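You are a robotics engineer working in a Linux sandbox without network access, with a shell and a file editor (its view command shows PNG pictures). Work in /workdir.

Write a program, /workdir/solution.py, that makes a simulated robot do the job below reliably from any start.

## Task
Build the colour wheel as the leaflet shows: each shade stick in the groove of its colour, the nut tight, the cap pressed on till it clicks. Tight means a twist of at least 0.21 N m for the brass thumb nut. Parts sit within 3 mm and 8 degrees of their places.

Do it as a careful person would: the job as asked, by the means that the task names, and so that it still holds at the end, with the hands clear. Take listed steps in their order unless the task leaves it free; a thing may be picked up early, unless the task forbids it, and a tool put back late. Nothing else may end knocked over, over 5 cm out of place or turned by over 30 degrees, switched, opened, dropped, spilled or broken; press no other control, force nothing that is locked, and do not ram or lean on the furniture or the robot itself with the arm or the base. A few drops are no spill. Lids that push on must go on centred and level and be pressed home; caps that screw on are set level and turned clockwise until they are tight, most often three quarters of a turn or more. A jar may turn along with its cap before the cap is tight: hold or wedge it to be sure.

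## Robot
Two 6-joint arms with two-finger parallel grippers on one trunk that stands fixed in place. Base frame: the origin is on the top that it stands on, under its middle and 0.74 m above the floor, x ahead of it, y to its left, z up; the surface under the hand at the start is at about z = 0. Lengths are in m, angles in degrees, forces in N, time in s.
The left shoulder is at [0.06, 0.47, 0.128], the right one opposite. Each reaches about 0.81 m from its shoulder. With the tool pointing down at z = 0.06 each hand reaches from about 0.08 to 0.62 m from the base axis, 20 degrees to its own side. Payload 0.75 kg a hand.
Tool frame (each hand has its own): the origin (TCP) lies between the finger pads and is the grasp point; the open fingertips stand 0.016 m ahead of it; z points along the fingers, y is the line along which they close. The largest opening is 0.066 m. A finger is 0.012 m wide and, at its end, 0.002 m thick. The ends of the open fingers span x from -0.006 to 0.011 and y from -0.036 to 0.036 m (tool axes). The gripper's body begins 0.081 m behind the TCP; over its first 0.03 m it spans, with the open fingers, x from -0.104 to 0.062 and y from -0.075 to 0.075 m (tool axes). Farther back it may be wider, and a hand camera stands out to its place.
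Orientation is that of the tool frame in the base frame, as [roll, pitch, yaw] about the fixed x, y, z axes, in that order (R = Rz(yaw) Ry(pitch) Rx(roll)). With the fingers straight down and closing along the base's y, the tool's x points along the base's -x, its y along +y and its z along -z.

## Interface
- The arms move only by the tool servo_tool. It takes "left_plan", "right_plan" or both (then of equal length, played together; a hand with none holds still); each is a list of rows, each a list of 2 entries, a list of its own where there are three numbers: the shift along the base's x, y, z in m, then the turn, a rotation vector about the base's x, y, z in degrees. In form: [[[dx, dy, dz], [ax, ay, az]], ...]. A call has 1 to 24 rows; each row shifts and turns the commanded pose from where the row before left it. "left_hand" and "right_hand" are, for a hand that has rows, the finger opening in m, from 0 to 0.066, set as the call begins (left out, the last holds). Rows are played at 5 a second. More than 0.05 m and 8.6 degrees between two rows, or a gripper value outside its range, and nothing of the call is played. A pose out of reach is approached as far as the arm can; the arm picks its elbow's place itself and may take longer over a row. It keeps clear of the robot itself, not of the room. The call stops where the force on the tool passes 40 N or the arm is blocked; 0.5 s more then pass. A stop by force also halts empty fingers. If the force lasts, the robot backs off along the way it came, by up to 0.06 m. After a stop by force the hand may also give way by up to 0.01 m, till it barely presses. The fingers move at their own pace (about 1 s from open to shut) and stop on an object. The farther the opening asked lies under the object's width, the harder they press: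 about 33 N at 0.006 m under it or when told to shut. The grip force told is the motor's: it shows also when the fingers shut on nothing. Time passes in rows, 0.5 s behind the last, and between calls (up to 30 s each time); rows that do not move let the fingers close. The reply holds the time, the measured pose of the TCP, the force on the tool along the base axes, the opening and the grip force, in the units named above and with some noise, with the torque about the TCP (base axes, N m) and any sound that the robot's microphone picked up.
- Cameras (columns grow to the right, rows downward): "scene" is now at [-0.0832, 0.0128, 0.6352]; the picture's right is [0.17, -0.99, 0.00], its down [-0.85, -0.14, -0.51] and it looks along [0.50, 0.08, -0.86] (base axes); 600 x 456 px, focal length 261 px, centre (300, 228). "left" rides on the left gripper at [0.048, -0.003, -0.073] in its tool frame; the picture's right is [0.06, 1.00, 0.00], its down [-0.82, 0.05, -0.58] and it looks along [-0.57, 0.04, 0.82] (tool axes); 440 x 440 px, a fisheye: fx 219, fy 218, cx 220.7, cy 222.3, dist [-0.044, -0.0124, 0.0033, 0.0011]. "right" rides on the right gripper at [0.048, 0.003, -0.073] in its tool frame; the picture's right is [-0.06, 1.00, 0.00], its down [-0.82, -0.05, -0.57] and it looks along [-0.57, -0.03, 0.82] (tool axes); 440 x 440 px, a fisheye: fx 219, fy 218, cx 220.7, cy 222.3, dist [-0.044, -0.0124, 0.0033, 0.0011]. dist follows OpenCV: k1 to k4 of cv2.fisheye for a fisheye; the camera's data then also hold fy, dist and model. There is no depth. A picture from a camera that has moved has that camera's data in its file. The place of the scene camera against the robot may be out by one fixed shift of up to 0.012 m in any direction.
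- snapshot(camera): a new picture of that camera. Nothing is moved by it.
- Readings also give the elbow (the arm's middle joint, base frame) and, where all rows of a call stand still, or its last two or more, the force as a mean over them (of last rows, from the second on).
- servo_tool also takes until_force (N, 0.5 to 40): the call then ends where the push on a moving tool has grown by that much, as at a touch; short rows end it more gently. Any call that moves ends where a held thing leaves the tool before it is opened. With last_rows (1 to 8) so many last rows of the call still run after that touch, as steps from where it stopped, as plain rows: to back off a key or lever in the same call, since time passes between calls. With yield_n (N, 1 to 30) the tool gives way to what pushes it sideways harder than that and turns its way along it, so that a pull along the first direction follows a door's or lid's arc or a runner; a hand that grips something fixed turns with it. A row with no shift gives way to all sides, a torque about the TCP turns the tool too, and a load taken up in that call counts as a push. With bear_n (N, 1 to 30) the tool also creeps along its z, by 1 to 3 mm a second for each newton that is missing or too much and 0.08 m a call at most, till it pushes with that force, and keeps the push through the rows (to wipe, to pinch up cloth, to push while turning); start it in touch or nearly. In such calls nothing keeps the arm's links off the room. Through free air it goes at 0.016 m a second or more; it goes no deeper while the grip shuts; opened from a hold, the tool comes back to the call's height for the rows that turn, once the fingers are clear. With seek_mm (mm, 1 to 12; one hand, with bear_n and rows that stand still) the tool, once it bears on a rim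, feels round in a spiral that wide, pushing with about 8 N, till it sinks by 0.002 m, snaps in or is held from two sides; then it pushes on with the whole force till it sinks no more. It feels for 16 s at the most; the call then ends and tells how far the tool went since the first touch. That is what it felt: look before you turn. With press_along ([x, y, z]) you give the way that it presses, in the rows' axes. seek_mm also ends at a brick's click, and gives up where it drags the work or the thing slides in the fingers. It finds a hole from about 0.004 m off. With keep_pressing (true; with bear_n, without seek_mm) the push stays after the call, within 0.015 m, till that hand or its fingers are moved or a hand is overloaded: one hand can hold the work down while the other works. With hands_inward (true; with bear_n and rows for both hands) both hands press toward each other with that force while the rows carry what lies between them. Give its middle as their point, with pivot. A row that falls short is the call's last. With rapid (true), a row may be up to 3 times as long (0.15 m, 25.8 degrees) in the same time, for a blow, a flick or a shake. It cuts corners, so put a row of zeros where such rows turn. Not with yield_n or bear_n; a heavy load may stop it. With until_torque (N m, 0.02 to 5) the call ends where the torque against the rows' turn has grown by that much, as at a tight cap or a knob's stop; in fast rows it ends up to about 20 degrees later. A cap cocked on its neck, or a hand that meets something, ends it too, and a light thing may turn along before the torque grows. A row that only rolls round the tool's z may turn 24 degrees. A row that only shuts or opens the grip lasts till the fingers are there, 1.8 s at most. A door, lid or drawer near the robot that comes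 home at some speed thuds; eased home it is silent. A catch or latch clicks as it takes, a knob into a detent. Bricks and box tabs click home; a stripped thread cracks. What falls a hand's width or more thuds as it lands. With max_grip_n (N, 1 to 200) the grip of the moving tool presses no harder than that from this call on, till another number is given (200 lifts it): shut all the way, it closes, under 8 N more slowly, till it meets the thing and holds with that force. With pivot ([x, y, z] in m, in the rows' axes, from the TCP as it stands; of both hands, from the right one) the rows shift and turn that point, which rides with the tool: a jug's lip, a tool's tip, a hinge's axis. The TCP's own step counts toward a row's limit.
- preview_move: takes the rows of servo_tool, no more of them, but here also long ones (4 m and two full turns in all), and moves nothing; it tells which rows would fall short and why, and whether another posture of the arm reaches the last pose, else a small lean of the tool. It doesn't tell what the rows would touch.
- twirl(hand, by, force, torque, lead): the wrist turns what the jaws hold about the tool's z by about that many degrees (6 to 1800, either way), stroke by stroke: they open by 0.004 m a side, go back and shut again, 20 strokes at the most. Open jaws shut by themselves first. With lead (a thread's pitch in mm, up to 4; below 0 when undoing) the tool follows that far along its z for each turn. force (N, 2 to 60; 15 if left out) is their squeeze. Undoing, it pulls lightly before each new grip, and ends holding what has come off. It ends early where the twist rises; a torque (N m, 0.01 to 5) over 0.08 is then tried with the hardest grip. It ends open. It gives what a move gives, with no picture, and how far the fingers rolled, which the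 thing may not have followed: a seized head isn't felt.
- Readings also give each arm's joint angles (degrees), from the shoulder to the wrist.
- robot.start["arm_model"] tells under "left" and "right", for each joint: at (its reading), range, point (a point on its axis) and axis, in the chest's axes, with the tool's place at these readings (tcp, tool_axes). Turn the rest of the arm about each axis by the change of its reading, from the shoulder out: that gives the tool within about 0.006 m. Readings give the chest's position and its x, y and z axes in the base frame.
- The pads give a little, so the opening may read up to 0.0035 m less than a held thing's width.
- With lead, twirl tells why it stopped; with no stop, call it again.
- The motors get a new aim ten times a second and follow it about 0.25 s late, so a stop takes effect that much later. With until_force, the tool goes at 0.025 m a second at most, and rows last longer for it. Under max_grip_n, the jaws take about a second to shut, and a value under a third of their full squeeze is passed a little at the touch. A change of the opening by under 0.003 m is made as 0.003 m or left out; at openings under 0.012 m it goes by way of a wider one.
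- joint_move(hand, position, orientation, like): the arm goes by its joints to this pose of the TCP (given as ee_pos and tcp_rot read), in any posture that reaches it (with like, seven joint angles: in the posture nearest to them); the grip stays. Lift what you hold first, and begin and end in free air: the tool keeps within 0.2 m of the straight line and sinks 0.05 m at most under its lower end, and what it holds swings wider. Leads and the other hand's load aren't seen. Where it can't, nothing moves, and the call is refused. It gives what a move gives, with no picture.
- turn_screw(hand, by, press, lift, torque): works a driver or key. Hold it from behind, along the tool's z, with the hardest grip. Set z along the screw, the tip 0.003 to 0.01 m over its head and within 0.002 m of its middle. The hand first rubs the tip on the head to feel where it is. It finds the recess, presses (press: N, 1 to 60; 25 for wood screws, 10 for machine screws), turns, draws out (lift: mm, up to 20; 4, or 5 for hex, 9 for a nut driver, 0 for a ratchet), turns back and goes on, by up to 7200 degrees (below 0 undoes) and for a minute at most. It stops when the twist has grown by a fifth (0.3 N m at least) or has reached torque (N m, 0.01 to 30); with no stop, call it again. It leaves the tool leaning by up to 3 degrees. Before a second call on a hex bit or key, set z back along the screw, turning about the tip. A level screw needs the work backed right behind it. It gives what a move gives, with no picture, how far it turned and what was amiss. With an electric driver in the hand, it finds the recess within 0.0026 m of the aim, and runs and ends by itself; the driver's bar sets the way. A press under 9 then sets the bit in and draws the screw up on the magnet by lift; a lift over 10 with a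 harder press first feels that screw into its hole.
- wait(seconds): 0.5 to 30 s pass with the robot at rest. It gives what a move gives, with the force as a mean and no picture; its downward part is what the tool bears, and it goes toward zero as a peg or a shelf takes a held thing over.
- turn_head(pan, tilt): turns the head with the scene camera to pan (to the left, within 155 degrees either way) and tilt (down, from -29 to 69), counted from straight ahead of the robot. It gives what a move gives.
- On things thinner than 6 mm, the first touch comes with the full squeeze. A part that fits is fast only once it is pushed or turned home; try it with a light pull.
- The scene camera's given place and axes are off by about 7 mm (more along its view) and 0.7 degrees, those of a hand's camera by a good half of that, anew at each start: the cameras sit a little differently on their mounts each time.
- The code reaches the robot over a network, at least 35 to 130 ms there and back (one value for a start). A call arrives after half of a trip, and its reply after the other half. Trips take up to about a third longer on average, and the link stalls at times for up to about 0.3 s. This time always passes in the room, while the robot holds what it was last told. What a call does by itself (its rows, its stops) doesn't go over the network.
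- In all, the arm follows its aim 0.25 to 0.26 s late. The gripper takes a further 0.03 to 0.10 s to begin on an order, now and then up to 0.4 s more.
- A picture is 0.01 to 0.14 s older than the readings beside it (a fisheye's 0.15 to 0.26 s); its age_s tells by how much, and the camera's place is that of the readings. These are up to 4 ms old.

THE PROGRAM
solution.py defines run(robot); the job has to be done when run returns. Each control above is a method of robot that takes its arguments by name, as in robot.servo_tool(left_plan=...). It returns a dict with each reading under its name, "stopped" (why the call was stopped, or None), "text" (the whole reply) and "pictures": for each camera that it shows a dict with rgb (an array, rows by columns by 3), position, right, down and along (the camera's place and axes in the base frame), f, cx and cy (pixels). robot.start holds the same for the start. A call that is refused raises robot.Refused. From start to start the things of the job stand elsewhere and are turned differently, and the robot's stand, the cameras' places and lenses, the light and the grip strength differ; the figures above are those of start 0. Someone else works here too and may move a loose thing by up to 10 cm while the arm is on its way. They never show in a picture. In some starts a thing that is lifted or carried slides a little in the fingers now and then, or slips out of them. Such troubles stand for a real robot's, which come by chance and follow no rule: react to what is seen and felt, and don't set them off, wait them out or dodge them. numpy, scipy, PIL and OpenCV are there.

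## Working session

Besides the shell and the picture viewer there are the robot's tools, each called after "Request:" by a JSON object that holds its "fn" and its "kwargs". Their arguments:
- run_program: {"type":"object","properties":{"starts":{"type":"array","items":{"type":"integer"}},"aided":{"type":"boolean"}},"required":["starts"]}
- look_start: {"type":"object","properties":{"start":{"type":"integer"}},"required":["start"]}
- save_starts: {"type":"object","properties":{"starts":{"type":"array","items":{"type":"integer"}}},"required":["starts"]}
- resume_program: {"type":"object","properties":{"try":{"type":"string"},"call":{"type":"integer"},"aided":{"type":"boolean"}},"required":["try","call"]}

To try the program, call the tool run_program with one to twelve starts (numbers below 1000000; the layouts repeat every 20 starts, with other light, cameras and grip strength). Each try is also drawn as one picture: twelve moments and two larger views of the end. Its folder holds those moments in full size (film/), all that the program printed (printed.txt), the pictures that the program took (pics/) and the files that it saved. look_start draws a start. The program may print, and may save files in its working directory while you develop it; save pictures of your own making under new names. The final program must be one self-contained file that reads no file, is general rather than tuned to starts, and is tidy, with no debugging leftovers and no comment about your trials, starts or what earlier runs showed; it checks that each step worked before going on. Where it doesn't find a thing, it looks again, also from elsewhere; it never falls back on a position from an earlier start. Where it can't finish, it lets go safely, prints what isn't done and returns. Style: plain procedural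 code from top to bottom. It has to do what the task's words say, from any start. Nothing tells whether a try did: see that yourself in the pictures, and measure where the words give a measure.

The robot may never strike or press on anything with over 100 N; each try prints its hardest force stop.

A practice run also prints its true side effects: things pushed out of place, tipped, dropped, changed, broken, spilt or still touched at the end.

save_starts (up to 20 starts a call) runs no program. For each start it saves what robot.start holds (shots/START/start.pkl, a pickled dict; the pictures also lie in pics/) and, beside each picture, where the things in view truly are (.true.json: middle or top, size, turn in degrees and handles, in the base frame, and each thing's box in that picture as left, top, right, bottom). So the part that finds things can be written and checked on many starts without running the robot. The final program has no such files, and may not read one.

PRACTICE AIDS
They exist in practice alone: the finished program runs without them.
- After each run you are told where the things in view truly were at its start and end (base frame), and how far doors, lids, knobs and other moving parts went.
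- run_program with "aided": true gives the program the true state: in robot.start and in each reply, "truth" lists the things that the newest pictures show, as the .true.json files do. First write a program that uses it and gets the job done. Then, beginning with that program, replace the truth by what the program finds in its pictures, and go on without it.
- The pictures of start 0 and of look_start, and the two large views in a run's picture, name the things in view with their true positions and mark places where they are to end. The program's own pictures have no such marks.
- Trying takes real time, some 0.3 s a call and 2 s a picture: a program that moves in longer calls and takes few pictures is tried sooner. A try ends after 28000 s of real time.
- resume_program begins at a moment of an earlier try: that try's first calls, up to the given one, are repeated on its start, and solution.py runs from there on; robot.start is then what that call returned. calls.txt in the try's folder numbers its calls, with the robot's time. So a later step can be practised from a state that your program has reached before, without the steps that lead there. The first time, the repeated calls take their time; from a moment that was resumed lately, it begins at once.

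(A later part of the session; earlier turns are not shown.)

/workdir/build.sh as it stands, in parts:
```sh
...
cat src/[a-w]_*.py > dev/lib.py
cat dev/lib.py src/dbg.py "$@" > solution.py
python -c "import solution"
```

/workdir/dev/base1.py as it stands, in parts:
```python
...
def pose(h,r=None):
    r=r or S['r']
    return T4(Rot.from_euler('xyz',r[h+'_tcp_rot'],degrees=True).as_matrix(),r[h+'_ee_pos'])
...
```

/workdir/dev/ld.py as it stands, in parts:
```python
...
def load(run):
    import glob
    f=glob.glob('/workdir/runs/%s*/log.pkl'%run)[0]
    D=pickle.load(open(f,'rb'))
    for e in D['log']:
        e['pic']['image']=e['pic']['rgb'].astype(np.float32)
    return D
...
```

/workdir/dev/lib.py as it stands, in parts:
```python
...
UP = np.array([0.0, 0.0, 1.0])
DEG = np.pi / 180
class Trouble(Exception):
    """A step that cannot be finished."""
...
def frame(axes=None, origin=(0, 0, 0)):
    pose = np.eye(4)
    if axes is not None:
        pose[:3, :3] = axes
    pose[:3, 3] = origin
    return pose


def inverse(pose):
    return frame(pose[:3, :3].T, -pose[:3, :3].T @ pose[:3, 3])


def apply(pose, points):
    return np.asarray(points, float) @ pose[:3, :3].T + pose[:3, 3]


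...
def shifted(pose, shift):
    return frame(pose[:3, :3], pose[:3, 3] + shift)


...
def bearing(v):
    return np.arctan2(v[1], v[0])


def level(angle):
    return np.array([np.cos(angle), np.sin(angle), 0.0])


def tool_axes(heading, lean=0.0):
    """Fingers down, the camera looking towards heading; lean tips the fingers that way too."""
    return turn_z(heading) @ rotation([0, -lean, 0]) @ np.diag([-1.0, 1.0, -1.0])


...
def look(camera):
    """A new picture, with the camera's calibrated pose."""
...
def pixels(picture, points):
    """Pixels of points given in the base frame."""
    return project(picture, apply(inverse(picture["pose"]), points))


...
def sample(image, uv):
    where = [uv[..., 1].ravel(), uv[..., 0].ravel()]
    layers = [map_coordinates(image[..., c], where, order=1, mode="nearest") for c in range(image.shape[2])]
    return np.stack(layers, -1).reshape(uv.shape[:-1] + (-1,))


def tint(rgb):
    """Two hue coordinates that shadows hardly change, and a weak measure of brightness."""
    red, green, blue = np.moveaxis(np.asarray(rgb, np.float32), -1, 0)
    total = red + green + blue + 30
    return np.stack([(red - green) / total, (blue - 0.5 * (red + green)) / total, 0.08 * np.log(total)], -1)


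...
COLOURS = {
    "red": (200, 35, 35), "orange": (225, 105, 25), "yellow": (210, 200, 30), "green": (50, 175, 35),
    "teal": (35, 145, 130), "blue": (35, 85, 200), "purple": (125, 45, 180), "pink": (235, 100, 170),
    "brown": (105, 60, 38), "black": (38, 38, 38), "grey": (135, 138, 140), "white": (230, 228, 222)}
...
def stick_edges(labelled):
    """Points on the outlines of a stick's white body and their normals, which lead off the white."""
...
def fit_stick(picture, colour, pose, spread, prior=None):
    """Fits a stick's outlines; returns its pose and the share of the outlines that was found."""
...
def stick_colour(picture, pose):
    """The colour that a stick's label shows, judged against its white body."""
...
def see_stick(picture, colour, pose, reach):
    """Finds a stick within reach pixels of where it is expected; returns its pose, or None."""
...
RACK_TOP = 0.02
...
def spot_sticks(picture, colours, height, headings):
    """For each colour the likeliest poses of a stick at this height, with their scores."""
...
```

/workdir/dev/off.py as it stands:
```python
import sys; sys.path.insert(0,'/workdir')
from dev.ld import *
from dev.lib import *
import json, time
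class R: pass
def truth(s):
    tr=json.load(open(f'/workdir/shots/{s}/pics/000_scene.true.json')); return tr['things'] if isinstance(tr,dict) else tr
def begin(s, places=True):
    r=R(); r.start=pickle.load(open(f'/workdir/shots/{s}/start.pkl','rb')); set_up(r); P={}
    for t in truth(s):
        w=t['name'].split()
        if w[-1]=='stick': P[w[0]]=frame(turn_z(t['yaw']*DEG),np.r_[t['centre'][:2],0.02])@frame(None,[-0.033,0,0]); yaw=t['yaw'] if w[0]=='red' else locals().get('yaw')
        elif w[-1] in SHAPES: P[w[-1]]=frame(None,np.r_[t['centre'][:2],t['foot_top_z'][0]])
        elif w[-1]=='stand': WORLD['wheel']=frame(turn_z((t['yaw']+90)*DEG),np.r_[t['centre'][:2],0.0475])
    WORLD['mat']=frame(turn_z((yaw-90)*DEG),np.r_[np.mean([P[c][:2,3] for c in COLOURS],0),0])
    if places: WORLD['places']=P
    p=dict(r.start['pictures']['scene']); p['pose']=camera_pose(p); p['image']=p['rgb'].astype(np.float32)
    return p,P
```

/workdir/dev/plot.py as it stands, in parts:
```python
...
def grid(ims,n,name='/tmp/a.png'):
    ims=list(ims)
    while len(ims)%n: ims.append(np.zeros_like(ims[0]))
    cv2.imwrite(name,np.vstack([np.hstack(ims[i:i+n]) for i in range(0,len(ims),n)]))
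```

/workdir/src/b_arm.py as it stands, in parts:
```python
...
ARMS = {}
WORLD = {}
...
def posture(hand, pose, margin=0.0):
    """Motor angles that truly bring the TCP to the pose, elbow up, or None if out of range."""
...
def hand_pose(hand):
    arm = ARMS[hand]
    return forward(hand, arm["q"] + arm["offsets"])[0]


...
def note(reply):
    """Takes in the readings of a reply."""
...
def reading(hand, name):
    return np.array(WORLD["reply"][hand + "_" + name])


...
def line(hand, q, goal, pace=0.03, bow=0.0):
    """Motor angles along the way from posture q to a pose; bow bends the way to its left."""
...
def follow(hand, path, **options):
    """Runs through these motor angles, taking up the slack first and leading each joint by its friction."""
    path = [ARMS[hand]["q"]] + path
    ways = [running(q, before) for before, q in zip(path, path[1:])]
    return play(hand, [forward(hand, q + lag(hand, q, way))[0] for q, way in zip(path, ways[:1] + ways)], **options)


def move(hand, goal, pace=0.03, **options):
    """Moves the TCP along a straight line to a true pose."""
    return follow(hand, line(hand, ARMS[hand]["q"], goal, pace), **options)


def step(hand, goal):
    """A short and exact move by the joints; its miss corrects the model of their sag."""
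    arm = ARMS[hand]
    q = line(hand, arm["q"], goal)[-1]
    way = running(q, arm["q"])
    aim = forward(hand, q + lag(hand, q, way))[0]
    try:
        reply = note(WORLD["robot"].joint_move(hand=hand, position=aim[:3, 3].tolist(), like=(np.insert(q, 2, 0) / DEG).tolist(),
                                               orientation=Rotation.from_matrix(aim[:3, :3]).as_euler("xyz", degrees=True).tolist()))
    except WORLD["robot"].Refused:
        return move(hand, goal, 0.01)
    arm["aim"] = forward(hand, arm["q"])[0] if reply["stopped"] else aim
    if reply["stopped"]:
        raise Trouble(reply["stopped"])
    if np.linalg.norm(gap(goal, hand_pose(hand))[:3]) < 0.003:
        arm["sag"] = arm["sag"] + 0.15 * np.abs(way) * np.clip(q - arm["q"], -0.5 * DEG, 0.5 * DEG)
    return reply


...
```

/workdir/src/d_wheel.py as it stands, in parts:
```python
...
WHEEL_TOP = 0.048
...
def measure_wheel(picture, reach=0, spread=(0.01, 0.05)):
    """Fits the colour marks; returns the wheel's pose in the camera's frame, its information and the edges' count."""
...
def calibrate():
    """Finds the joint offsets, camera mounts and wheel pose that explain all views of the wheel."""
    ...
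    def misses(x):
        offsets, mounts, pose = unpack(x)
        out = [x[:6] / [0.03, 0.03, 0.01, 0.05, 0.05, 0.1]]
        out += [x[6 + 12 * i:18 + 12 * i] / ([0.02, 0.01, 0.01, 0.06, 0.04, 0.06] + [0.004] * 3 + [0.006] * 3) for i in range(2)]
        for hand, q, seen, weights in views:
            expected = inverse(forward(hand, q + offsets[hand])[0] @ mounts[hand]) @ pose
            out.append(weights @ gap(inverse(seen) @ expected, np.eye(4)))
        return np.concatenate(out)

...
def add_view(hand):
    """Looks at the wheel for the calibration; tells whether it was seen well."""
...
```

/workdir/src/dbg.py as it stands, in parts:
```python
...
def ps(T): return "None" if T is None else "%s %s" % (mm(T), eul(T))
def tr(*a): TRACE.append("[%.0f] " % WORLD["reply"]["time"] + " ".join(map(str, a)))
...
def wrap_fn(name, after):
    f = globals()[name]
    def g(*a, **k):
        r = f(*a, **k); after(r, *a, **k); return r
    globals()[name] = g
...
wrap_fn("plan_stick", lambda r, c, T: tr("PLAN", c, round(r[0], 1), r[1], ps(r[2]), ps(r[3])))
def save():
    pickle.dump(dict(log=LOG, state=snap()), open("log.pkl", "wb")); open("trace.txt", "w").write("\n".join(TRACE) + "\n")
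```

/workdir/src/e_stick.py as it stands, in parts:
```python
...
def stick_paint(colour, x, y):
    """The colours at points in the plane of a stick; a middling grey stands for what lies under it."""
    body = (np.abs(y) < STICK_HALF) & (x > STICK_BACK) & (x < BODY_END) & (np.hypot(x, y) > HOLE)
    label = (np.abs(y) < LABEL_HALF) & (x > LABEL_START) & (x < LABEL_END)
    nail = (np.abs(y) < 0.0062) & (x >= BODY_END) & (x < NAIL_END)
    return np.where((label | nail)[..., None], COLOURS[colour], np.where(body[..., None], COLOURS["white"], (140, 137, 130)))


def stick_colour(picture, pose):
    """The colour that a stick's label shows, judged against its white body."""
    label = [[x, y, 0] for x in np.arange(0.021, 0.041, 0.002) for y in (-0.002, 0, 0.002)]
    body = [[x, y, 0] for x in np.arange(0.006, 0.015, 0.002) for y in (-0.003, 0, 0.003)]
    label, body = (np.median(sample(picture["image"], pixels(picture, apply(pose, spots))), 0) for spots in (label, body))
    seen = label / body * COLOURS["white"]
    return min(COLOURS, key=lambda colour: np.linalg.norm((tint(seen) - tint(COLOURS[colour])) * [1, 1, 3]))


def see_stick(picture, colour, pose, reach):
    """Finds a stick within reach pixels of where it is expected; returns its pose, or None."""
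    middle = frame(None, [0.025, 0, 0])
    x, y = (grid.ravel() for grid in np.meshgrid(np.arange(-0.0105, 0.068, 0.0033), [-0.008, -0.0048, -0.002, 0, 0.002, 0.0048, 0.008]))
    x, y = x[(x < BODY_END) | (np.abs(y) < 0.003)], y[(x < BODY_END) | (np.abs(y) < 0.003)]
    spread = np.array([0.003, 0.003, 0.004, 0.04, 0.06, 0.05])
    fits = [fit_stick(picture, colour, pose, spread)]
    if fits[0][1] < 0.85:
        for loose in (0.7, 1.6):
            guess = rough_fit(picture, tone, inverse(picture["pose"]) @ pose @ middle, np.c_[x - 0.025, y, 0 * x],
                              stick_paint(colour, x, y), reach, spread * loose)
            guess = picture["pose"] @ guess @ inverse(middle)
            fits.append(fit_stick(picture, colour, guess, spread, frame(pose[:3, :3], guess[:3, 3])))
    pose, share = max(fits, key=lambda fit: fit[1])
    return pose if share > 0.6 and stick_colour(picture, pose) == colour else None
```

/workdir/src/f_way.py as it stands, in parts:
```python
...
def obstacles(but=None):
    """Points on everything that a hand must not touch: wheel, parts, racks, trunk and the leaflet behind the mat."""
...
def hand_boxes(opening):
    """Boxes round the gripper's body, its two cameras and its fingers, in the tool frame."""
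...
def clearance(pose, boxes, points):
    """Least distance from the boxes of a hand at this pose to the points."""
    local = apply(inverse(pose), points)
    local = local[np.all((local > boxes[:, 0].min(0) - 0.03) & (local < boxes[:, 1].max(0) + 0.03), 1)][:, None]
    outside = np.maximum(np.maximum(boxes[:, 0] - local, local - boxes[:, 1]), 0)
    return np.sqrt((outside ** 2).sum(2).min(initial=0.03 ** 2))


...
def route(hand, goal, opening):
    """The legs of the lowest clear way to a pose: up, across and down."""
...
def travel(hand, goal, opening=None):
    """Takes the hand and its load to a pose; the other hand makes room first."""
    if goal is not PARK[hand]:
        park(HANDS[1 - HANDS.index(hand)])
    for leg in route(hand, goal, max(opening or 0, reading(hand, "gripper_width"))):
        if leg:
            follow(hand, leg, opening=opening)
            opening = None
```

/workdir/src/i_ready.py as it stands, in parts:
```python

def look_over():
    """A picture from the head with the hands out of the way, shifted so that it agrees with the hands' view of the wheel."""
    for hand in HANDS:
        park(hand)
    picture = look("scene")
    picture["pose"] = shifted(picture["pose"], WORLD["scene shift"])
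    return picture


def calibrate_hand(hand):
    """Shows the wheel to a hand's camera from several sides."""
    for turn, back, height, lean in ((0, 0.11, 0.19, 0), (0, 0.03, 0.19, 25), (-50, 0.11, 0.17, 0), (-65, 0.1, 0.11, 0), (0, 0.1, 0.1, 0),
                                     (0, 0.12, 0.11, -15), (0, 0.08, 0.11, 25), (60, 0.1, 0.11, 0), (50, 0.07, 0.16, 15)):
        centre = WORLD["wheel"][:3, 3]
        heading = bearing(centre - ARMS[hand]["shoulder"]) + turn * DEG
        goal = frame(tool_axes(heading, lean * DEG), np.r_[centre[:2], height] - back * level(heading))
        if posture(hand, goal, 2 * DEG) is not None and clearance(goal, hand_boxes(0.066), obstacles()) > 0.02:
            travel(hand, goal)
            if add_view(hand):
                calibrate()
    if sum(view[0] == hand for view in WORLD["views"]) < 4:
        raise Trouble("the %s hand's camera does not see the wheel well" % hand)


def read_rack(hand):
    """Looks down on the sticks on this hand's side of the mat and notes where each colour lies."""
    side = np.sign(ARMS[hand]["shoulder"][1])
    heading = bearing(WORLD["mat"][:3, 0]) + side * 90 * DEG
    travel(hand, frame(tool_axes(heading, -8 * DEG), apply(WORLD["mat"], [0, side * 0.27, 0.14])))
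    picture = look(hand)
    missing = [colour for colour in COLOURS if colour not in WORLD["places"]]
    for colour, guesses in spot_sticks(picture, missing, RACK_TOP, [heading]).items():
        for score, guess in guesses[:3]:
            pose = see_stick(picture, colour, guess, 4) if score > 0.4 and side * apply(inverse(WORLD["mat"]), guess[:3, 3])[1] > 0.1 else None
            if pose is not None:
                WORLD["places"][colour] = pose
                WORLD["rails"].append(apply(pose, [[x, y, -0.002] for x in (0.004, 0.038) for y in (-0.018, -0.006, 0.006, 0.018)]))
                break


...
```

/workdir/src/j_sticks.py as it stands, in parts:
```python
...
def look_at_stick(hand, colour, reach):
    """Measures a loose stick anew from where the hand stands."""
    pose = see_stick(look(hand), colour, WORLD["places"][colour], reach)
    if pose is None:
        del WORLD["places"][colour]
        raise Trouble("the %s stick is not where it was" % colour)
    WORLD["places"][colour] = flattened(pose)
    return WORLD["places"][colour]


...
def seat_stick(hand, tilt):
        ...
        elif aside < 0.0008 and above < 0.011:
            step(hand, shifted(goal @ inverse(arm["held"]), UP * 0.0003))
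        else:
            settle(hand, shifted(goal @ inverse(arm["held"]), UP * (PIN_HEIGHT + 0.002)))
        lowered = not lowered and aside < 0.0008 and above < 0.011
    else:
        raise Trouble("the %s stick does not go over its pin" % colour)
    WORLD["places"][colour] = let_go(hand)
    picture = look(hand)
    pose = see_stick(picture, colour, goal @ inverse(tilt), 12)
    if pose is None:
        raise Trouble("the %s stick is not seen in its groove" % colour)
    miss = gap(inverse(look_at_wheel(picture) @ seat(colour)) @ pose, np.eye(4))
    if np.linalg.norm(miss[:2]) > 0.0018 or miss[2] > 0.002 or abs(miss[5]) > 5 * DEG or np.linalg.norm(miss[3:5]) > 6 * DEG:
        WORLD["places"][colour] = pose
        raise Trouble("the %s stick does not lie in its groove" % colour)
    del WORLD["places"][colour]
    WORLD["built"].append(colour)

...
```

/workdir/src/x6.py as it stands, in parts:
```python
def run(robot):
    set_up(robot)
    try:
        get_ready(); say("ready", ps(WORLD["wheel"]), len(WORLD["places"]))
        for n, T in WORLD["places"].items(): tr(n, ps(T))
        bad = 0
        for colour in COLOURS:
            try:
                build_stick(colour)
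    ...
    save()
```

```bash
cd /workdir; head -75 runs/015_start0/trace.txt | cut -c1-170 | grep -v look; grep -c . runs/015_start7/trace.txt; grep -E "wheel|travel" runs/015_start7/trace.txt | cut -c1-100
```

```text
[4]    step err [ 0.2 -0.5 -0. ] [ 0.2  0.1 -0.1] F [-0.1 -0.1  4.9]
[7]    step err [ 0.4  0.3 -0.5] [-0.   0.  -0.1] F [-0.8  0.1  6.1]
[11]   travel left [270.6 100.6 190. ] [180.    0.  119.7] err [-0.  -0.5  0. ] [ 0.  -0.1 -0.1] F [-6.8 11.5 -5.5]
[11]    wheel [-27.7 -15.   -7.5] [-1.7  3.8  1.4] 314
[13]   travel left [297.3  25.5 190. ] [180.   25.  118.1] err [ 0.8 -2.2  5.1] [-0.8 -0.4 -0.2] F [ 2.1 -3.1  4.8]
[13]    wheel [15.6  4.   3.2] [-0.2 -0.2  0.9] 350
[15]   travel left [351.3 101.5 170. ] [180.   0.  68.] err [-0.   0.   0.3] [ 0.   0.1 -0.2] F [-10.   10.7  -6.1]
[15]    wheel [-3.9  6.1  3.9] [ 0.1  0.5 -0.4] 337
[17]   travel left [371.7  77.  110. ] [180.   0.  53.] err [3.8 0.2 0.1] [0.1 0.1 0. ] F [-10.3  10.6  -1.5]
[17]    wheel [ 1.7 -2.9 -1. ] [ 0.3 -0.2 -0.1] 289
[20]   travel left [263.4  80.8 100. ] [180.    0.  117.6] err [-0.4 -0.7  0.5] [ 0.2 -0.1  0.2] F [  6.9 -12.2   0.8]
[20]    wheel [1.  4.3 0.8] [ 0.1 -0.2  0.8] 311
[22]   travel left [266.2 116.3 110. ] [180.  -15.  120.2] err [-1.8  1.4  0. ] [ 0.2  0.1 -0.1] F [-7.3 12.3 -2.5]
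[22]    wheel [-0.   1.2 -0.6] [1.1 0.3 0. ] 336
[24]   travel left [288.   86.1 110. ] [180.   25.  120.7] err [ 0.6 -0.4  0.6] [-0.6 -0.6 -0.2] F [  6.5 -10.5  -0.9]
[24]    wheel [-1.4  1.3 -0.2] [-0.9 -0.2  0.1] 284
[27]   travel left [230.   14.4 110. ] [-180.     0.  -179.3] err [ 0.8 -0.3 -0.1] [ 0.   0.2 -0. ] F [-4.8 15.1 -2.9]
[27]    wheel [ 0.  -1.2  2.9] [0.9 0.1 0. ] 307
[29]   travel left [262.1  25.  160. ] [180.   15.  170.7] err [1.9 0.2 2.1] [-0.1 -0.4 -0.2] F [  4.6 -15.3   2.1]
[29]    wheel [-0.8  0.3  2.1] [-0.2 -0.2 -0.1] 326
[32]   travel left [240. 340. 230.] [180.   0. 180.] err [ 0.1  1.6 -0.1] [-0.3 -0.1  0.3] F [ 7.1 -5.8  4.5]
[35]   travel right [276.9 -83.4 190. ] [-180.     0.  -119.3] err [-0.4 -1.4 -1.7] [ 0.1 -0.   0. ] F [ -6.5 -13.3  -5.6]
[35]    wheel [-18.   -4.5 -14.9] [ 0.5 -1.3 -0.1] 339
[38]   travel right [313.8 -14.6 190. ] [-180.    25.  -119.1] err [1.3 0.7 0.7] [ 0.2 -0.1  0.1] F [ 6.7 14.   4.1]
[38]    wheel [-1.6 -4.4 -0.1] [ 0.3 -1.9 -0.3] 327
[41]   travel right [208.2 -17.4 170. ] [ 180.     0.  -168.3] err [-1.7 -1.   0.3] [ 0.3  0.2 -0. ] F [ -4.7 -15.3  -5. ]
[41]    wheel [3.1 0.4 1.3] [ 0.7  0.  -0.4] 338
[43]   travel right [214.5  10.8 110. ] [180.    0.  176.8] err [-1.1 -0.2  1.1] [-0.   0.  -0.1] F [ -3.6 -15.1  -1.9]
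[43]    wheel [ 0.4  0.6 -2.4] [ 0.4  0.3 -0.4] 316
[46]   travel right [266.2 -84.  100. ] [-180.     0.  -118.1] err [-1.  -0.5 -0.6] [ 0.2 -0.1  0.3] F [ 6.5 13.9 -0.2]
[46]    wheel [ 0.3 -2.9  1.2] [-0.1 -0.1  0.5] 315
[48]   travel right [ 259.7 -100.6  110. ] [-180.   -15.  -118.4] err [-0.3 -0.8 -0.4] [-0.4  0.3  0.2] F [ -6.6 -11.8  -2.5]
[48]    wheel [-0.6 -0.9 -0.8] [-0.6  0.3 -0.2] 329
[50]   travel right [277.5 -66.7 110. ] [-180.    25.  -118.3] err [ 0.6 -0.7  2.4] [ 0.6 -0.2 -0.1] F [ 4.9 12.1 -0.5]
[50]    wheel [0.7 1.7 0. ] [ 0.3 -0.1  0.1] 241
[54]   travel right [367.4 -81.9 110. ] [180.    0.  -58.3] err [-1.1 -1.  -0.9] [ 0.1 -0.1  0.2] F [-11.5 -13.   -3.2]
[54]    wheel [ 0.3 -1.6  0.2] [-0.2  0.2  0.4] 284
[56]   travel right [340.4 -62.8 160. ] [180.   15.  -68.3] err [-2.4 -2.5  0.4] [ 0.3  0.2 -0.1] F [11.  13.4  3.2]
[56]    wheel [-1.5  0.6  2.7] [0.6 0.2 0. ] 282
[63]   travel right [ 314.2 -257.2  140. ] [180.  -8.  90.] err [ 0.3 -1.  -0.6] [ 0.1  0.2 -0.1] F [9.7 7.7 2.4]
[63]    see red None at None
[63]    see red None at None
[63]    see red None at None
[63]    see orange [-2.7  0.3  6.6] [ 1.4  0.6 -1.6] at [ 378.3 -194.3   26.6] [  1.4   0.6 -91.6]
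[63]    see yellow None at None
[63]    see yellow None at None
[63]    see yellow None at None
[63]    see green None at None
[63]    see teal None at None
[63]    see teal None at None
[63]    see blue None at None
[63]    see purple None at None
[63]    see purple None at None
[63]    see pink [-1.1 -3.2  6.8] [ 2.2  0.8 -1.6] at [ 422.8 -195.9   26.8] [  2.2   0.8 -91.6]
[63]    see brown None at None
100
[10]   travel left [152.2 116.4 190. ] [180.    0.  104.6] err [ 0.5 -0.2  0.1] [ 0.1  0.1 -0.2] F [
[10]    wheel [-6.5 11.9 -2.8] [ 2.1 -2.6  5.4] 344
[12]   travel left [172.4  32.5 190. ] [180.   25.  104.4] err [ 1.7 -1.5  1.7] [-0.5 -0.1  0.3] F [
[12]    wheel [-4.4  2.  -0.1] [ 2.7 -2.2  5. ] 352
[15]   travel left [240.3  90.8 170. ] [180.    0.   53.9] err [ 0.1  1.4 -0.2] [ 0.  -0.1  0.1] F [
[15]    wheel [-6.  -2.2  3. ] [-0.7  0.1  0.6] 331
[17]   travel left [278.6  95.  110. ] [180.    0.   43.2] err [ 0.2 -0.7  0.6] [-0.2 -0.3  0.1] F [
[17]    wheel [ 0.9  5.6 -2. ] [ 0.2 -0.7 -0.6] 321
[20]   travel left [171.6 106.3 100. ] [180.    0.  107.1] err [-0.2 -0.3 -1.2] [ 0.3  0.2 -0. ] F [
[20]    wheel [-1.2 -4.   1.3] [-0.1  0.4  0.4] 319
[21]   travel left [165.5 132.9 110. ] [180.  -15.  107.4] err [-0.   2.  -0.3] [ 0.6  0.  -0. ] F [
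[21]    wheel [-0.  -2.  -0.5] [-1.5 -0.6 -0.1] 343
[24]   travel left [177.4  98.1 110. ] [180.   25.  107.5] err [ 1.  -0.9  0.1] [-0.4 -0.2 -0.1] F [
[24]    wheel [ 3.1 -0.5 -1.1] [ 1.6  0.4 -0.3] 270
[27]   travel left [103.4  39.5 110. ] [180.    0.  167.3] err [-1.2  1.1 -0.1] [0.2 0.1 0.3] F [-1.
[27]    wheel [-1.2  1.1  4.4] [-0.4 -0.1  0.3] 328
[30]   travel left [240. 340. 230.] [180.   0. 180.] err [ 0.5  1.2 -0.9] [0.5 0.4 0.3] F [ 0.4 -1.5
[33]   travel right [170.9 -93.5 190. ] [-180.     0.  -106.4] err [-0.5 -0.2  0.2] [-0.  -0.   0.1]
[33]    wheel [ 17.1   4.9 -15.5] [-1.8 -0.2  0.5] 325
[36]   travel right [191.8 -16.7 190. ] [-180.    25.  -106.2] err [0.6 1.1 1.5] [ 0.3  0.1 -0. ] F 
[36]    wheel [-2.7 -0.6 -1.2] [-2.9  0.7 -0.6] 326
[38]   travel right [162.4 -87.7 100. ] [-180.    0. -105.] err [-0.5  0.3  0.1] [-0.2 -0.1  0.1] F 
[38]    wheel [ 0.1  7.1 -4.8] [ 1.2 -0.  -0.2] 327
[41]   travel right [257.  -65.8 110. ] [180.    0.  -44.9] err [-0.3  0.   0.1] [-0.1 -0.   0.1] F 
[41]    wheel [-6.6 -2.5 -1.5] [0.3 0.7 0.6] 275
[43]   travel right [226.2 -52.4 160. ] [180.   15.  -54.9] err [-0.5  0.9  1.6] [0.5 0.3 0. ] F [ 5
[43]    wheel [0.2 7.  2.7] [-0.2 -0.9  0.3] 285
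[50]   travel right [ 310.7 -253.2  140. ] [180.  -8.  90.] err [0.7 0.8 1.2] [ 0.4 -0.1 -0.4] F [7.
[57]   travel right [ 240. -340.  230.] [180.   0. 180.] err [-0.1 -1.  -1. ] [-0.2  0.1  0.2] F [ 1
[60]   travel left [310.7 286.8 140. ] [-180.   -8.  -90.] err [-0.2  0.6 -0.6] [0.  0.1 0.4] F [-2.
```

```bash
cd /workdir; python - <<'E'
s=open('src/b_arm.py').read()
s=s.replace('''    return follow(hand, line(hand, ARMS[hand]["q"], goal, pace), **options)''','''    return follow(hand, line(hand, ARMS[hand]["q"], goal, pace), rest=2, **options)''')
open('src/b_arm.py','w').write(s)
s=open('src/f_way.py').read()
s=s.replace('''    for leg in route(hand, goal, max(opening or 0, reading(hand, "gripper_width"))):
        if leg:
            follow(hand, leg, opening=opening)
            opening = None''','''    legs = [leg for leg in route(hand, goal, max(opening or 0, reading(hand, "gripper_width"))) if leg]
    for leg in legs:
        follow(hand, leg, opening=opening if leg is legs[0] else None, rest=2 * (leg is legs[-1]))''')
open('src/f_way.py','w').write(s)
s=open('src/d_wheel.py').read()
s=s.replace('''        out = [x[:6] / [0.03, 0.03, 0.01, 0.05, 0.05, 0.1]]''','''        out = [x[[0, 1, 5]] / [0.03, 0.03, 0.1], [(pose[2, 3] - WHEEL_TOP) / 0.002], pose[:2, 2] / 0.04]''')
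open('src/d_wheel.py','w').write(s)
s=open('src/i_ready.py').read()
i=s.index('    for turn, back, height, lean in'); j=s.index('def read_rack')
s=s[:i]+'''    seen = 0
    for turn, back, height, lean in VIEWS:
        centre = WORLD["wheel"][:3, 3]
        heading = bearing(centre - ARMS[hand]["shoulder"]) + turn * DEG
        goal = frame(tool_axes(heading, lean * DEG), np.r_[centre[:2], height] - back * level(heading))
        if seen < 9 and posture(hand, goal, 2 * DEG) is not None and clearance(goal, hand_boxes(0.066), obstacles()) > 0.02:
            travel(hand, goal)
            if add_view(hand):
                seen += 1
                calibrate()
    if seen < 4:
        raise Trouble("the %s hand's camera does not see the wheel well" % hand)


'''+s[j:]
s=s.replace('''

def look_over''','''

# Views of the wheel: turn from the shoulder's bearing, distance back, height and lean; the last ones are spares.
VIEWS = ((0, 0.11, 0.19, 0), (0, 0.03, 0.19, 25), (-50, 0.11, 0.17, 0), (-65, 0.1, 0.11, 0), (0, 0.1, 0.1, 0), (0, 0.12, 0.11, -15),
         (0, 0.08, 0.11, 25), (60, 0.1, 0.11, 0), (50, 0.07, 0.16, 15), (35, 0.08, 0.11, 25), (35, 0.12, 0.11, -15), (-35, 0.08, 0.11, 25),
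         (-35, 0.12, 0.11, -15), (95, 0.1, 0.13, 0), (-95, 0.1, 0.13, 0), (20, 0.05, 0.2, 0))


def look_over''',1)
open('src/i_ready.py','w').write(s)
s=open('src/dbg.py').read()
s=s.replace('''def save():''','''wrap_fn("calibrate", lambda r: tr("   calib cost %.1f" % r.cost, ps(WORLD["wheel"])))
def save():''')
open('src/dbg.py','w').write(s)
s=open('src/x6.py').read()
s=s.replace('''        bad = 0
''','''        bad = 0
        h = "left"; c = WORLD["wheel"][:3, 3]; a = bearing(c - ARMS[h]["shoulder"]); g = frame(tool_axes(a), np.r_[c[:2], 0.1] - 0.1 * level(a))
        for k in range(4):
            travel(h, g) if k == 0 else step(h, shifted(g, UP * 0.015 * (k % 2)))
            for _ in range(3): measure_wheel(look(h))
''')
open('src/x6.py','w').write(s)
E
./build.sh src/x6.py
```

```text
(no output)
```

Request:
{"fn": "run_program", "kwargs": {"starts": [0]}}

```text
start 0: the program ran to its end; ended at 93 s after 64 calls; force stops 0; side effects: none; picture: runs/016_start0/film.png
truly, at the start (base frame, m): wheel stand middle [0.319, 0.002, 0.071], turned -91.0 degrees; red shade stick middle [0.347, 0.253, 0.019], turned 89.0 degrees; orange shade stick middle [0.379, -0.227, 0.019], turned -91.0 degrees; yellow shade stick middle [0.215, 0.256, 0.019], turned 89.0 degrees; green shade stick middle [0.247, -0.224, 0.019], turned -91.0 degrees; teal shade stick middle [0.435, 0.251, 0.019], turned 89.0 degrees; blue shade stick middle [0.291, -0.225, 0.019], turned -91.0 degrees; purple shade stick middle [0.259, 0.255, 0.019], turned 89.0 degrees; pink shade stick middle [0.423, -0.228, 0.019], turned -91.0 degrees; brown shade stick middle [0.203, -0.223, 0.019], turned -91.0 degrees; black shade stick middle [0.391, 0.252, 0.019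], turned 89.0 degrees; grey shade stick middle [0.335, -0.226, 0.019], turned -91.0 degrees; white shade stick middle [0.303, 0.254, 0.019], turned 89.0 degrees; black wheel cover middle [0.393, 0.147, 0.019], turned -91.0 degrees; pink grip sleeve middle [0.446, -0.154, 0.026], turned 139.0 degrees; wide washer middle [0.316, -0.136, 0.017], turned -91.0 degrees
truly, at the end (base frame, m): wheel stand middle [0.319, 0.002, 0.071], turned -91.0 degrees; red shade stick middle [0.347, 0.253, 0.019], turned 89.0 degrees; orange shade stick middle [0.379, -0.227, 0.019], turned -91.0 degrees; yellow shade stick middle [0.215, 0.256, 0.019], turned 89.0 degrees; green shade stick middle [0.247, -0.224, 0.019], turned -91.0 degrees; teal shade stick middle [0.435, 0.251, 0.019], turned 89.0 degrees; blue shade stick middle [0.291, -0.225, 0.019], turned -91.0 degrees; purple shade stick middle [0.259, 0.255, 0.019], turned 89.0 degrees; pink shade stick middle [0.423, -0.228, 0.019], turned -91.0 degrees; brown shade stick middle [0.203, -0.223, 0.019], turned -91.0 degrees; black shade stick middle [0.391, 0.252, 0.019], turned 89.0 degrees; grey shade stick middle [0.335, -0.226, 0.019], turned -91.0 degrees; white shade stick middle [0.303, 0.254, 0.019], turned 89.0 degrees; black wheel cover middle [0.393, 0.147, 0.019], turned -91.0 degrees; pink grip sleeve middle [0.446, -0.154, 0.026], turned 139.0 degrees; wide washer middle [0.316, -0.136, 0.017], turned -91.0 degrees
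[80] ready [316.2   1.3  47.5] [-0.1  0.2 -2.1] 11
Traceback (most recent call last):
  File "solution.py", line 1203, in run
    build_stick(colour)
    ~~~~~~~~~~~^^^^^^^^
  File "solution.py", line 1141, in build_stick
    cost, hand, grip, tilt = plan_stick(colour, WORLD["places"][colour])
                                                ~~~~~~~~~~~~~~~^^^^^^^^
KeyError: 'red'
```

```bash
cd /workdir; grep -E "calib" runs/016_start0/trace.txt | cut -c1-80 | awk 'NR%3==0'; tail -28 runs/016_start0/trace.txt | grep -v look| cut -c1-100; cat >> dev/off.py <<'E'
def at(D,i):
    w,a=pickle.loads(D['log'][i]['state']); WORLD.clear(); WORLD.update(w); ARMS.update(a); return D['log'][i]['pic']
def draw(im,p,pts,s=1,col=(0,0,255)):
    for u,v in pixels(p,pts): cv2.circle(im,(int(round(((u+.5)*s-.5)*16)),int(round(((v+.5)*s-.5)*16))),10,col,-1,cv2.LINE_AA,4)
E
cd dev; cat > p4.py <<'E'
from off import *
D=load('016'); ims=[]
for i in (19,20):
    p=at(D,i); hand=p['hand']; side=np.sign(ARMS[hand]["shoulder"][1]); heading=bearing(WORLD["mat"][:3, 0]) + side * 90 * DEG
    im=bgr(p['rgb'],2)
    for c,g in spot_sticks(p,list(COLOURS),RACK_TOP,[heading]).items():
        T,sh=fit_stick(p,c,g[0][1],np.array([0.003, 0.003, 0.004, 0.04, 0.06, 0.05]))
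        print(c,round(g[0][0],2),round(g[1][0],2),(g[0][1][:3,3]*1e3).round(),(T[:3,3]*1e3).round(),round(sh,2),stick_colour(p,T),see_stick(p,c,g[0][1],4) is not None)
        if g[0][0]>0.65: draw(im,p,apply(T,stick_edges(True)[0]),2)
    ims.append(im[:500])
grid(ims,2)
E
python p4.py
```

```text
[17]    calib cost 6.4 [329.4   9.   47.6] [-0.1 -0.2 -0.8]
[25]    calib cost 9.9 [332.7   8.8  47.8] [-0.1 -0.  -0.3]
[33]    calib cost 15.2 [331.7  10.2  46.8] [ 0.   0.1 -0.3]
[46]    calib cost 20.3 [317.6   2.2  46.7] [ 0.   0.1 -2. ]
[54]    calib cost 23.8 [317.5   2.2  47.2] [-0.   0.1 -2. ]
[63]    calib cost 36.1 [316.2   1.3  47.5] [-0.1  0.2 -2.1]
[88]   travel left [268.3  89.  100. ] [180.    0.  118.6] err [-2.3  0.4  0.7] [-0.2  0.1 -0.3] F [
[88]    wheel [ 0.1 -0.   0.1] [-0.  -0.1  0. ] 310
[88]    wheel [ 0.2 -0.1  0.1] [ 0.  -0.1  0. ] 308
[88]    wheel [ 0.2 -0.  -0. ] [-0.  -0.1  0. ] 314
[90]    step err [-0.9  0.5  0.2] [-0.  -0.2 -0. ] F [ 0.  -0.1 -5.5]
[90]    wheel [-0.1 -0.7  3.3] [-0.2 -0.2 -0.1] 329
[90]    wheel [ 0.  -0.3  0. ] [ 0.  -0.1  0. ] 326
[90]    wheel [ 0.1 -0.3  0.1] [-0.  -0.1  0. ] 329
[91]    step err [-0.2 -0.1 -0.4] [ 0.   0.2 -0.3] F [2.1 0.  3.5]
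[91]    wheel [ 0.1  0.5 -4.1] [ 0.1 -0.   0.1] 314
[91]    wheel [ 0.2 -0.1 -0.4] [ 0.  -0.1  0. ] 317
[91]    wheel [ 0.1 -0.  -0.2] [ 0.  -0.1  0. ] 314
[92]    step err [0.3 0.4 0.4] [-0.1 -0.   0.1] F [ 0.3  0.1 -6.9]
[92]    wheel [ 0.1 -0.9  3.7] [-0.3 -0.2 -0.1] 325
[92]    wheel [ 0.  -0.3  0.4] [-0. -0. -0.] 322
[92]    wheel [ 0.1 -0.3  0.3] [-0.  -0.1 -0. ] 318
red 0.67 0.53 [ 376. -197.   20.] [ 378. -195.   18.] 0.92 orange False
orange 0.8 0.52 [ 376. -197.   20.] [ 378. -195.   18.] 0.92 orange True
yellow 0.72 0.48 [ 376. -197.   20.] [ 378. -195.   18.] 0.92 orange False
green 0.7 0.36 [ 244. -191.   20.] [ 244. -191.   18.] 0.93 grey False
teal 0.63 0.4 [ 288. -193.   20.] [ 289. -192.   18.] 0.98 grey False
blue 0.75 0.32 [ 288. -193.   20.] [ 289. -192.   18.] 0.98 grey False
purple 0.51 0.43 [ 420. -197.   20.] [ 422. -197.   18.] 0.88 pink False
pink 0.8 0.42 [ 420. -197.   20.] [ 422. -197.   18.] 0.88 pink True
brown 0.67 0.54 [ 376. -197.   20.] [ 378. -195.   18.] 0.92 orange False
black 0.55 0.55 [ 210. -181.   20.] [ 211. -182.   19.] 0.23 grey False
grey 0.66 0.54 [ 332. -193.   20.] [ 333. -194.   18.] 1.0 grey True
white 0.54 0.49 [ 332. -169.   20.] [ 333. -169.   21.] 0.29 white False
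red 0.82 0.43 [348. 219.  20.] [346. 218.  20.] 0.82 orange False
orange 0.7 0.57 [348. 219.  20.] [346. 218.  20.] 0.82 orange True
yellow 0.66 0.47 [216. 223.  20.] [214. 223.  22.] 0.89 white False
green 0.43 0.36 [436. 215.  20.] [435. 215.  18.] 0.77 teal False
teal 0.8 0.49 [436. 215.  20.] [435. 215.  18.] 0.77 teal True
blue 0.65 0.46 [436. 215.  20.] [435. 215.  18.] 0.77 teal False
purple 0.67 0.32 [260. 221.  20.] [258. 221.  21.] 0.88 grey False
pink 0.68 0.64 [348. 219.  20.] [346. 218.  20.] 0.82 orange False
brown 0.71 0.62 [348. 219.  20.] [346. 218.  20.] 0.82 orange False
black 0.76 0.55 [392. 217.  20.] [390. 216.  19.] 0.8 black True
grey 0.58 0.56 [302. 237.  20.] [302. 236.  24.] 0.35 white False
white 0.82 0.66 [302. 221.  20.] [302. 220.  24.] 1.0 white True
```

View /tmp/a.png

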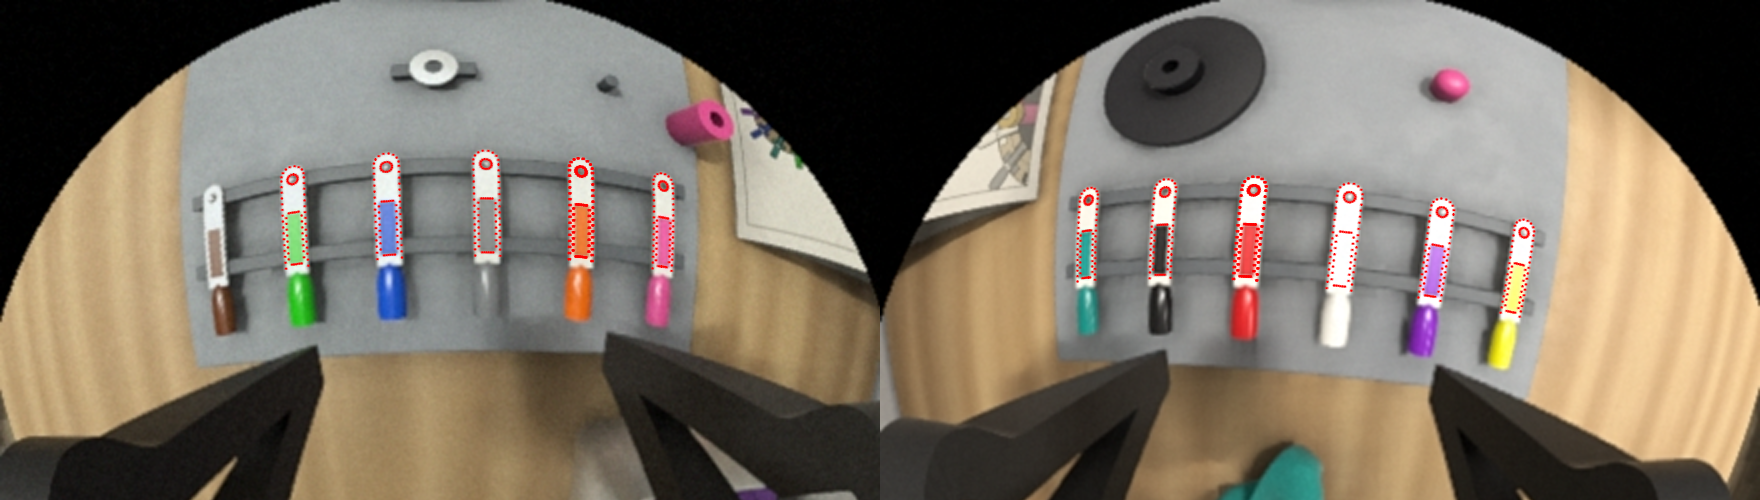

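```bash
cd /workdir; python - <<'E'
s=open('src/b_arm.py').read()
s=s.replace('''        raise Trouble(reply["stopped"])
    if np''','''        raise Trouble(reply["stopped"])
    reply = note(WORLD["robot"].wait(seconds=0.5))
    if np''')
open('src/b_arm.py','w').write(s)
s=open('src/e_stick.py').read()
i=s.index('def stick_colour'); j=s.index('def see_stick')
s=s[:i]+'''def shows_colour(picture, pose, colour):
    """Whether a stick's nail, judged against its white body, has this colour rather than another."""
    nail = [[x, y, 0] for x in np.arange(0.052, 0.068, 0.002) for y in (-0.003, -0.001, 0.001, 0.003)]
    body = [[x, y, 0] for x in np.arange(0.006, 0.015, 0.002) for y in (-0.003, 0, 0.003)]
    nail, body = (sample(picture["image"], pixels(picture, apply(pose, spots))) for spots in (nail, body))
    seen = tint(np.percentile(nail, 35, axis=0) / (np.median(body, 0) + 1) * COLOURS["white"])
    misfits = {other: np.linalg.norm((seen - tint(rgb)) * [1, 1, 2.5]) for other, rgb in COLOURS.items()}
    return misfits[colour] < min(misfits.values()) + 0.02


'''+s[j:]
s=s.replace(" and stick_colour(picture, pose) == colour else None"," else None")
s=s.replace('''    return np.where((label | nail)[..., None], COLOURS[colour], np.where(body[..., None], COLOURS["white"], (140, 137, 130)))''','''    paint, white = np.array(COLOURS[colour]), np.array(COLOURS["white"])
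    return np.select([nail[..., None], label[..., None], body[..., None]], [paint, 0.8 * paint + 0.2 * white, white], (140, 137, 130))''')
open('src/e_stick.py','w').write(s)
s=open('src/i_ready.py').read()
s=s.replace("in guesses[:3]:","in guesses:").replace("if pose is not None:","if pose is not None and shows_colour(picture, pose, colour):").replace("(0.004, 0.038)","(0.001, 0.04)")
open('src/i_ready.py','w').write(s)
s=open('src/j_sticks.py').read()
s=s.replace('''    pose = see_stick(look(hand), colour, WORLD["places"][colour], reach)
    if pose is None:''','''    picture = look(hand)
    pose = see_stick(picture, colour, WORLD["places"][colour], reach)
    if pose is None or (reach > 20 and not shows_colour(picture, pose, colour)):''')
open('src/j_sticks.py','w').write(s)
s=open('src/x6.py').read()
i=s.index('        h = "left"'); j=s.index('        for colour in COLOURS')
open('src/x6.py','w').write(s[:i]+s[j:])
E
./build.sh src/x6.py; cd dev; cat > p4.py <<'E'
from off import *
import dev.lib as L
for run in sys.argv[1:]:
  D=load(run); n=[i for i,e in enumerate(D['log']) if abs(hand_pose.__globals__['np'].linalg.norm(e['pic']['pose'][1,3]))>0.17 and e['camera']!='scene' and e['time']>48][:2]
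  for i in n:
    p=at(D,i); hand=p['hand']; side=np.sign(ARMS[hand]["shoulder"][1]); heading=bearing(WORLD["mat"][:3, 0]) + side * 90 * DEG; out=[]
    for c,G in spot_sticks(p,list(COLOURS),RACK_TOP,[heading]).items():
        for k,(sc,g) in enumerate(G):
            T=see_stick(p,c,g,4) if sc>0.4 and side * apply(inverse(WORLD["mat"]), g[:3, 3])[1] > 0.1 else None
            if T is not None and shows_colour(p,T,c):
                nail = [[x, y, 0] for x in np.arange(0.052, 0.068, 0.002) for y in (-0.003, -0.001, 0.001, 0.003)]
                body = [[x, y, 0] for x in np.arange(0.006, 0.015, 0.002) for y in (-0.003, 0, 0.003)]
                nail, body = (sample(p["image"], pixels(p, apply(T, spots))) for spots in (nail, body))
                out.append('%s %d %.0f %s'%(c,k,T[0,3]*1e3,(np.percentile(nail, 35, axis=0) / (np.median(body, 0) + 1) * COLOURS["white"]).astype(int))); break
    print(run,i,len(out),' | '.join(out))
E
python p4.py 016 015_start5 015_start7
```

```text
016 19 6 orange 0 378 [222 108  37] | green 0 244 [ 46 179  34] | blue 0 289 [ 35  82 177] | pink 0 422 [208  88 144] | brown 1 199 [114  72  49] | grey 0 333 [124 122 122]
016 20 6 red 0 346 [198  38  38] | yellow 0 214 [227 223  55] | teal 0 435 [ 46 139 132] | purple 0 258 [136  51 171] | black 0 390 [45 44 42] | white 0 302 [228 224 209]
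015_start5 16 0 
015_start5 17 0 
015_start7 14 6 orange 0 384 [213  95  31] | green 0 248 [ 39 163  26] | blue 0 293 [ 31  74 167] | pink 0 429 [198  77 131] | brown 1 199 [107  65  44] | grey 0 338 [101 101 101]
015_start7 15 5 red 0 334 [188  41  42] | yellow 0 193 [216 213  63] | teal 0 426 [ 40 134 127] | purple 0 243 [130  50 172] | black 0 379 [32 31 30]
```

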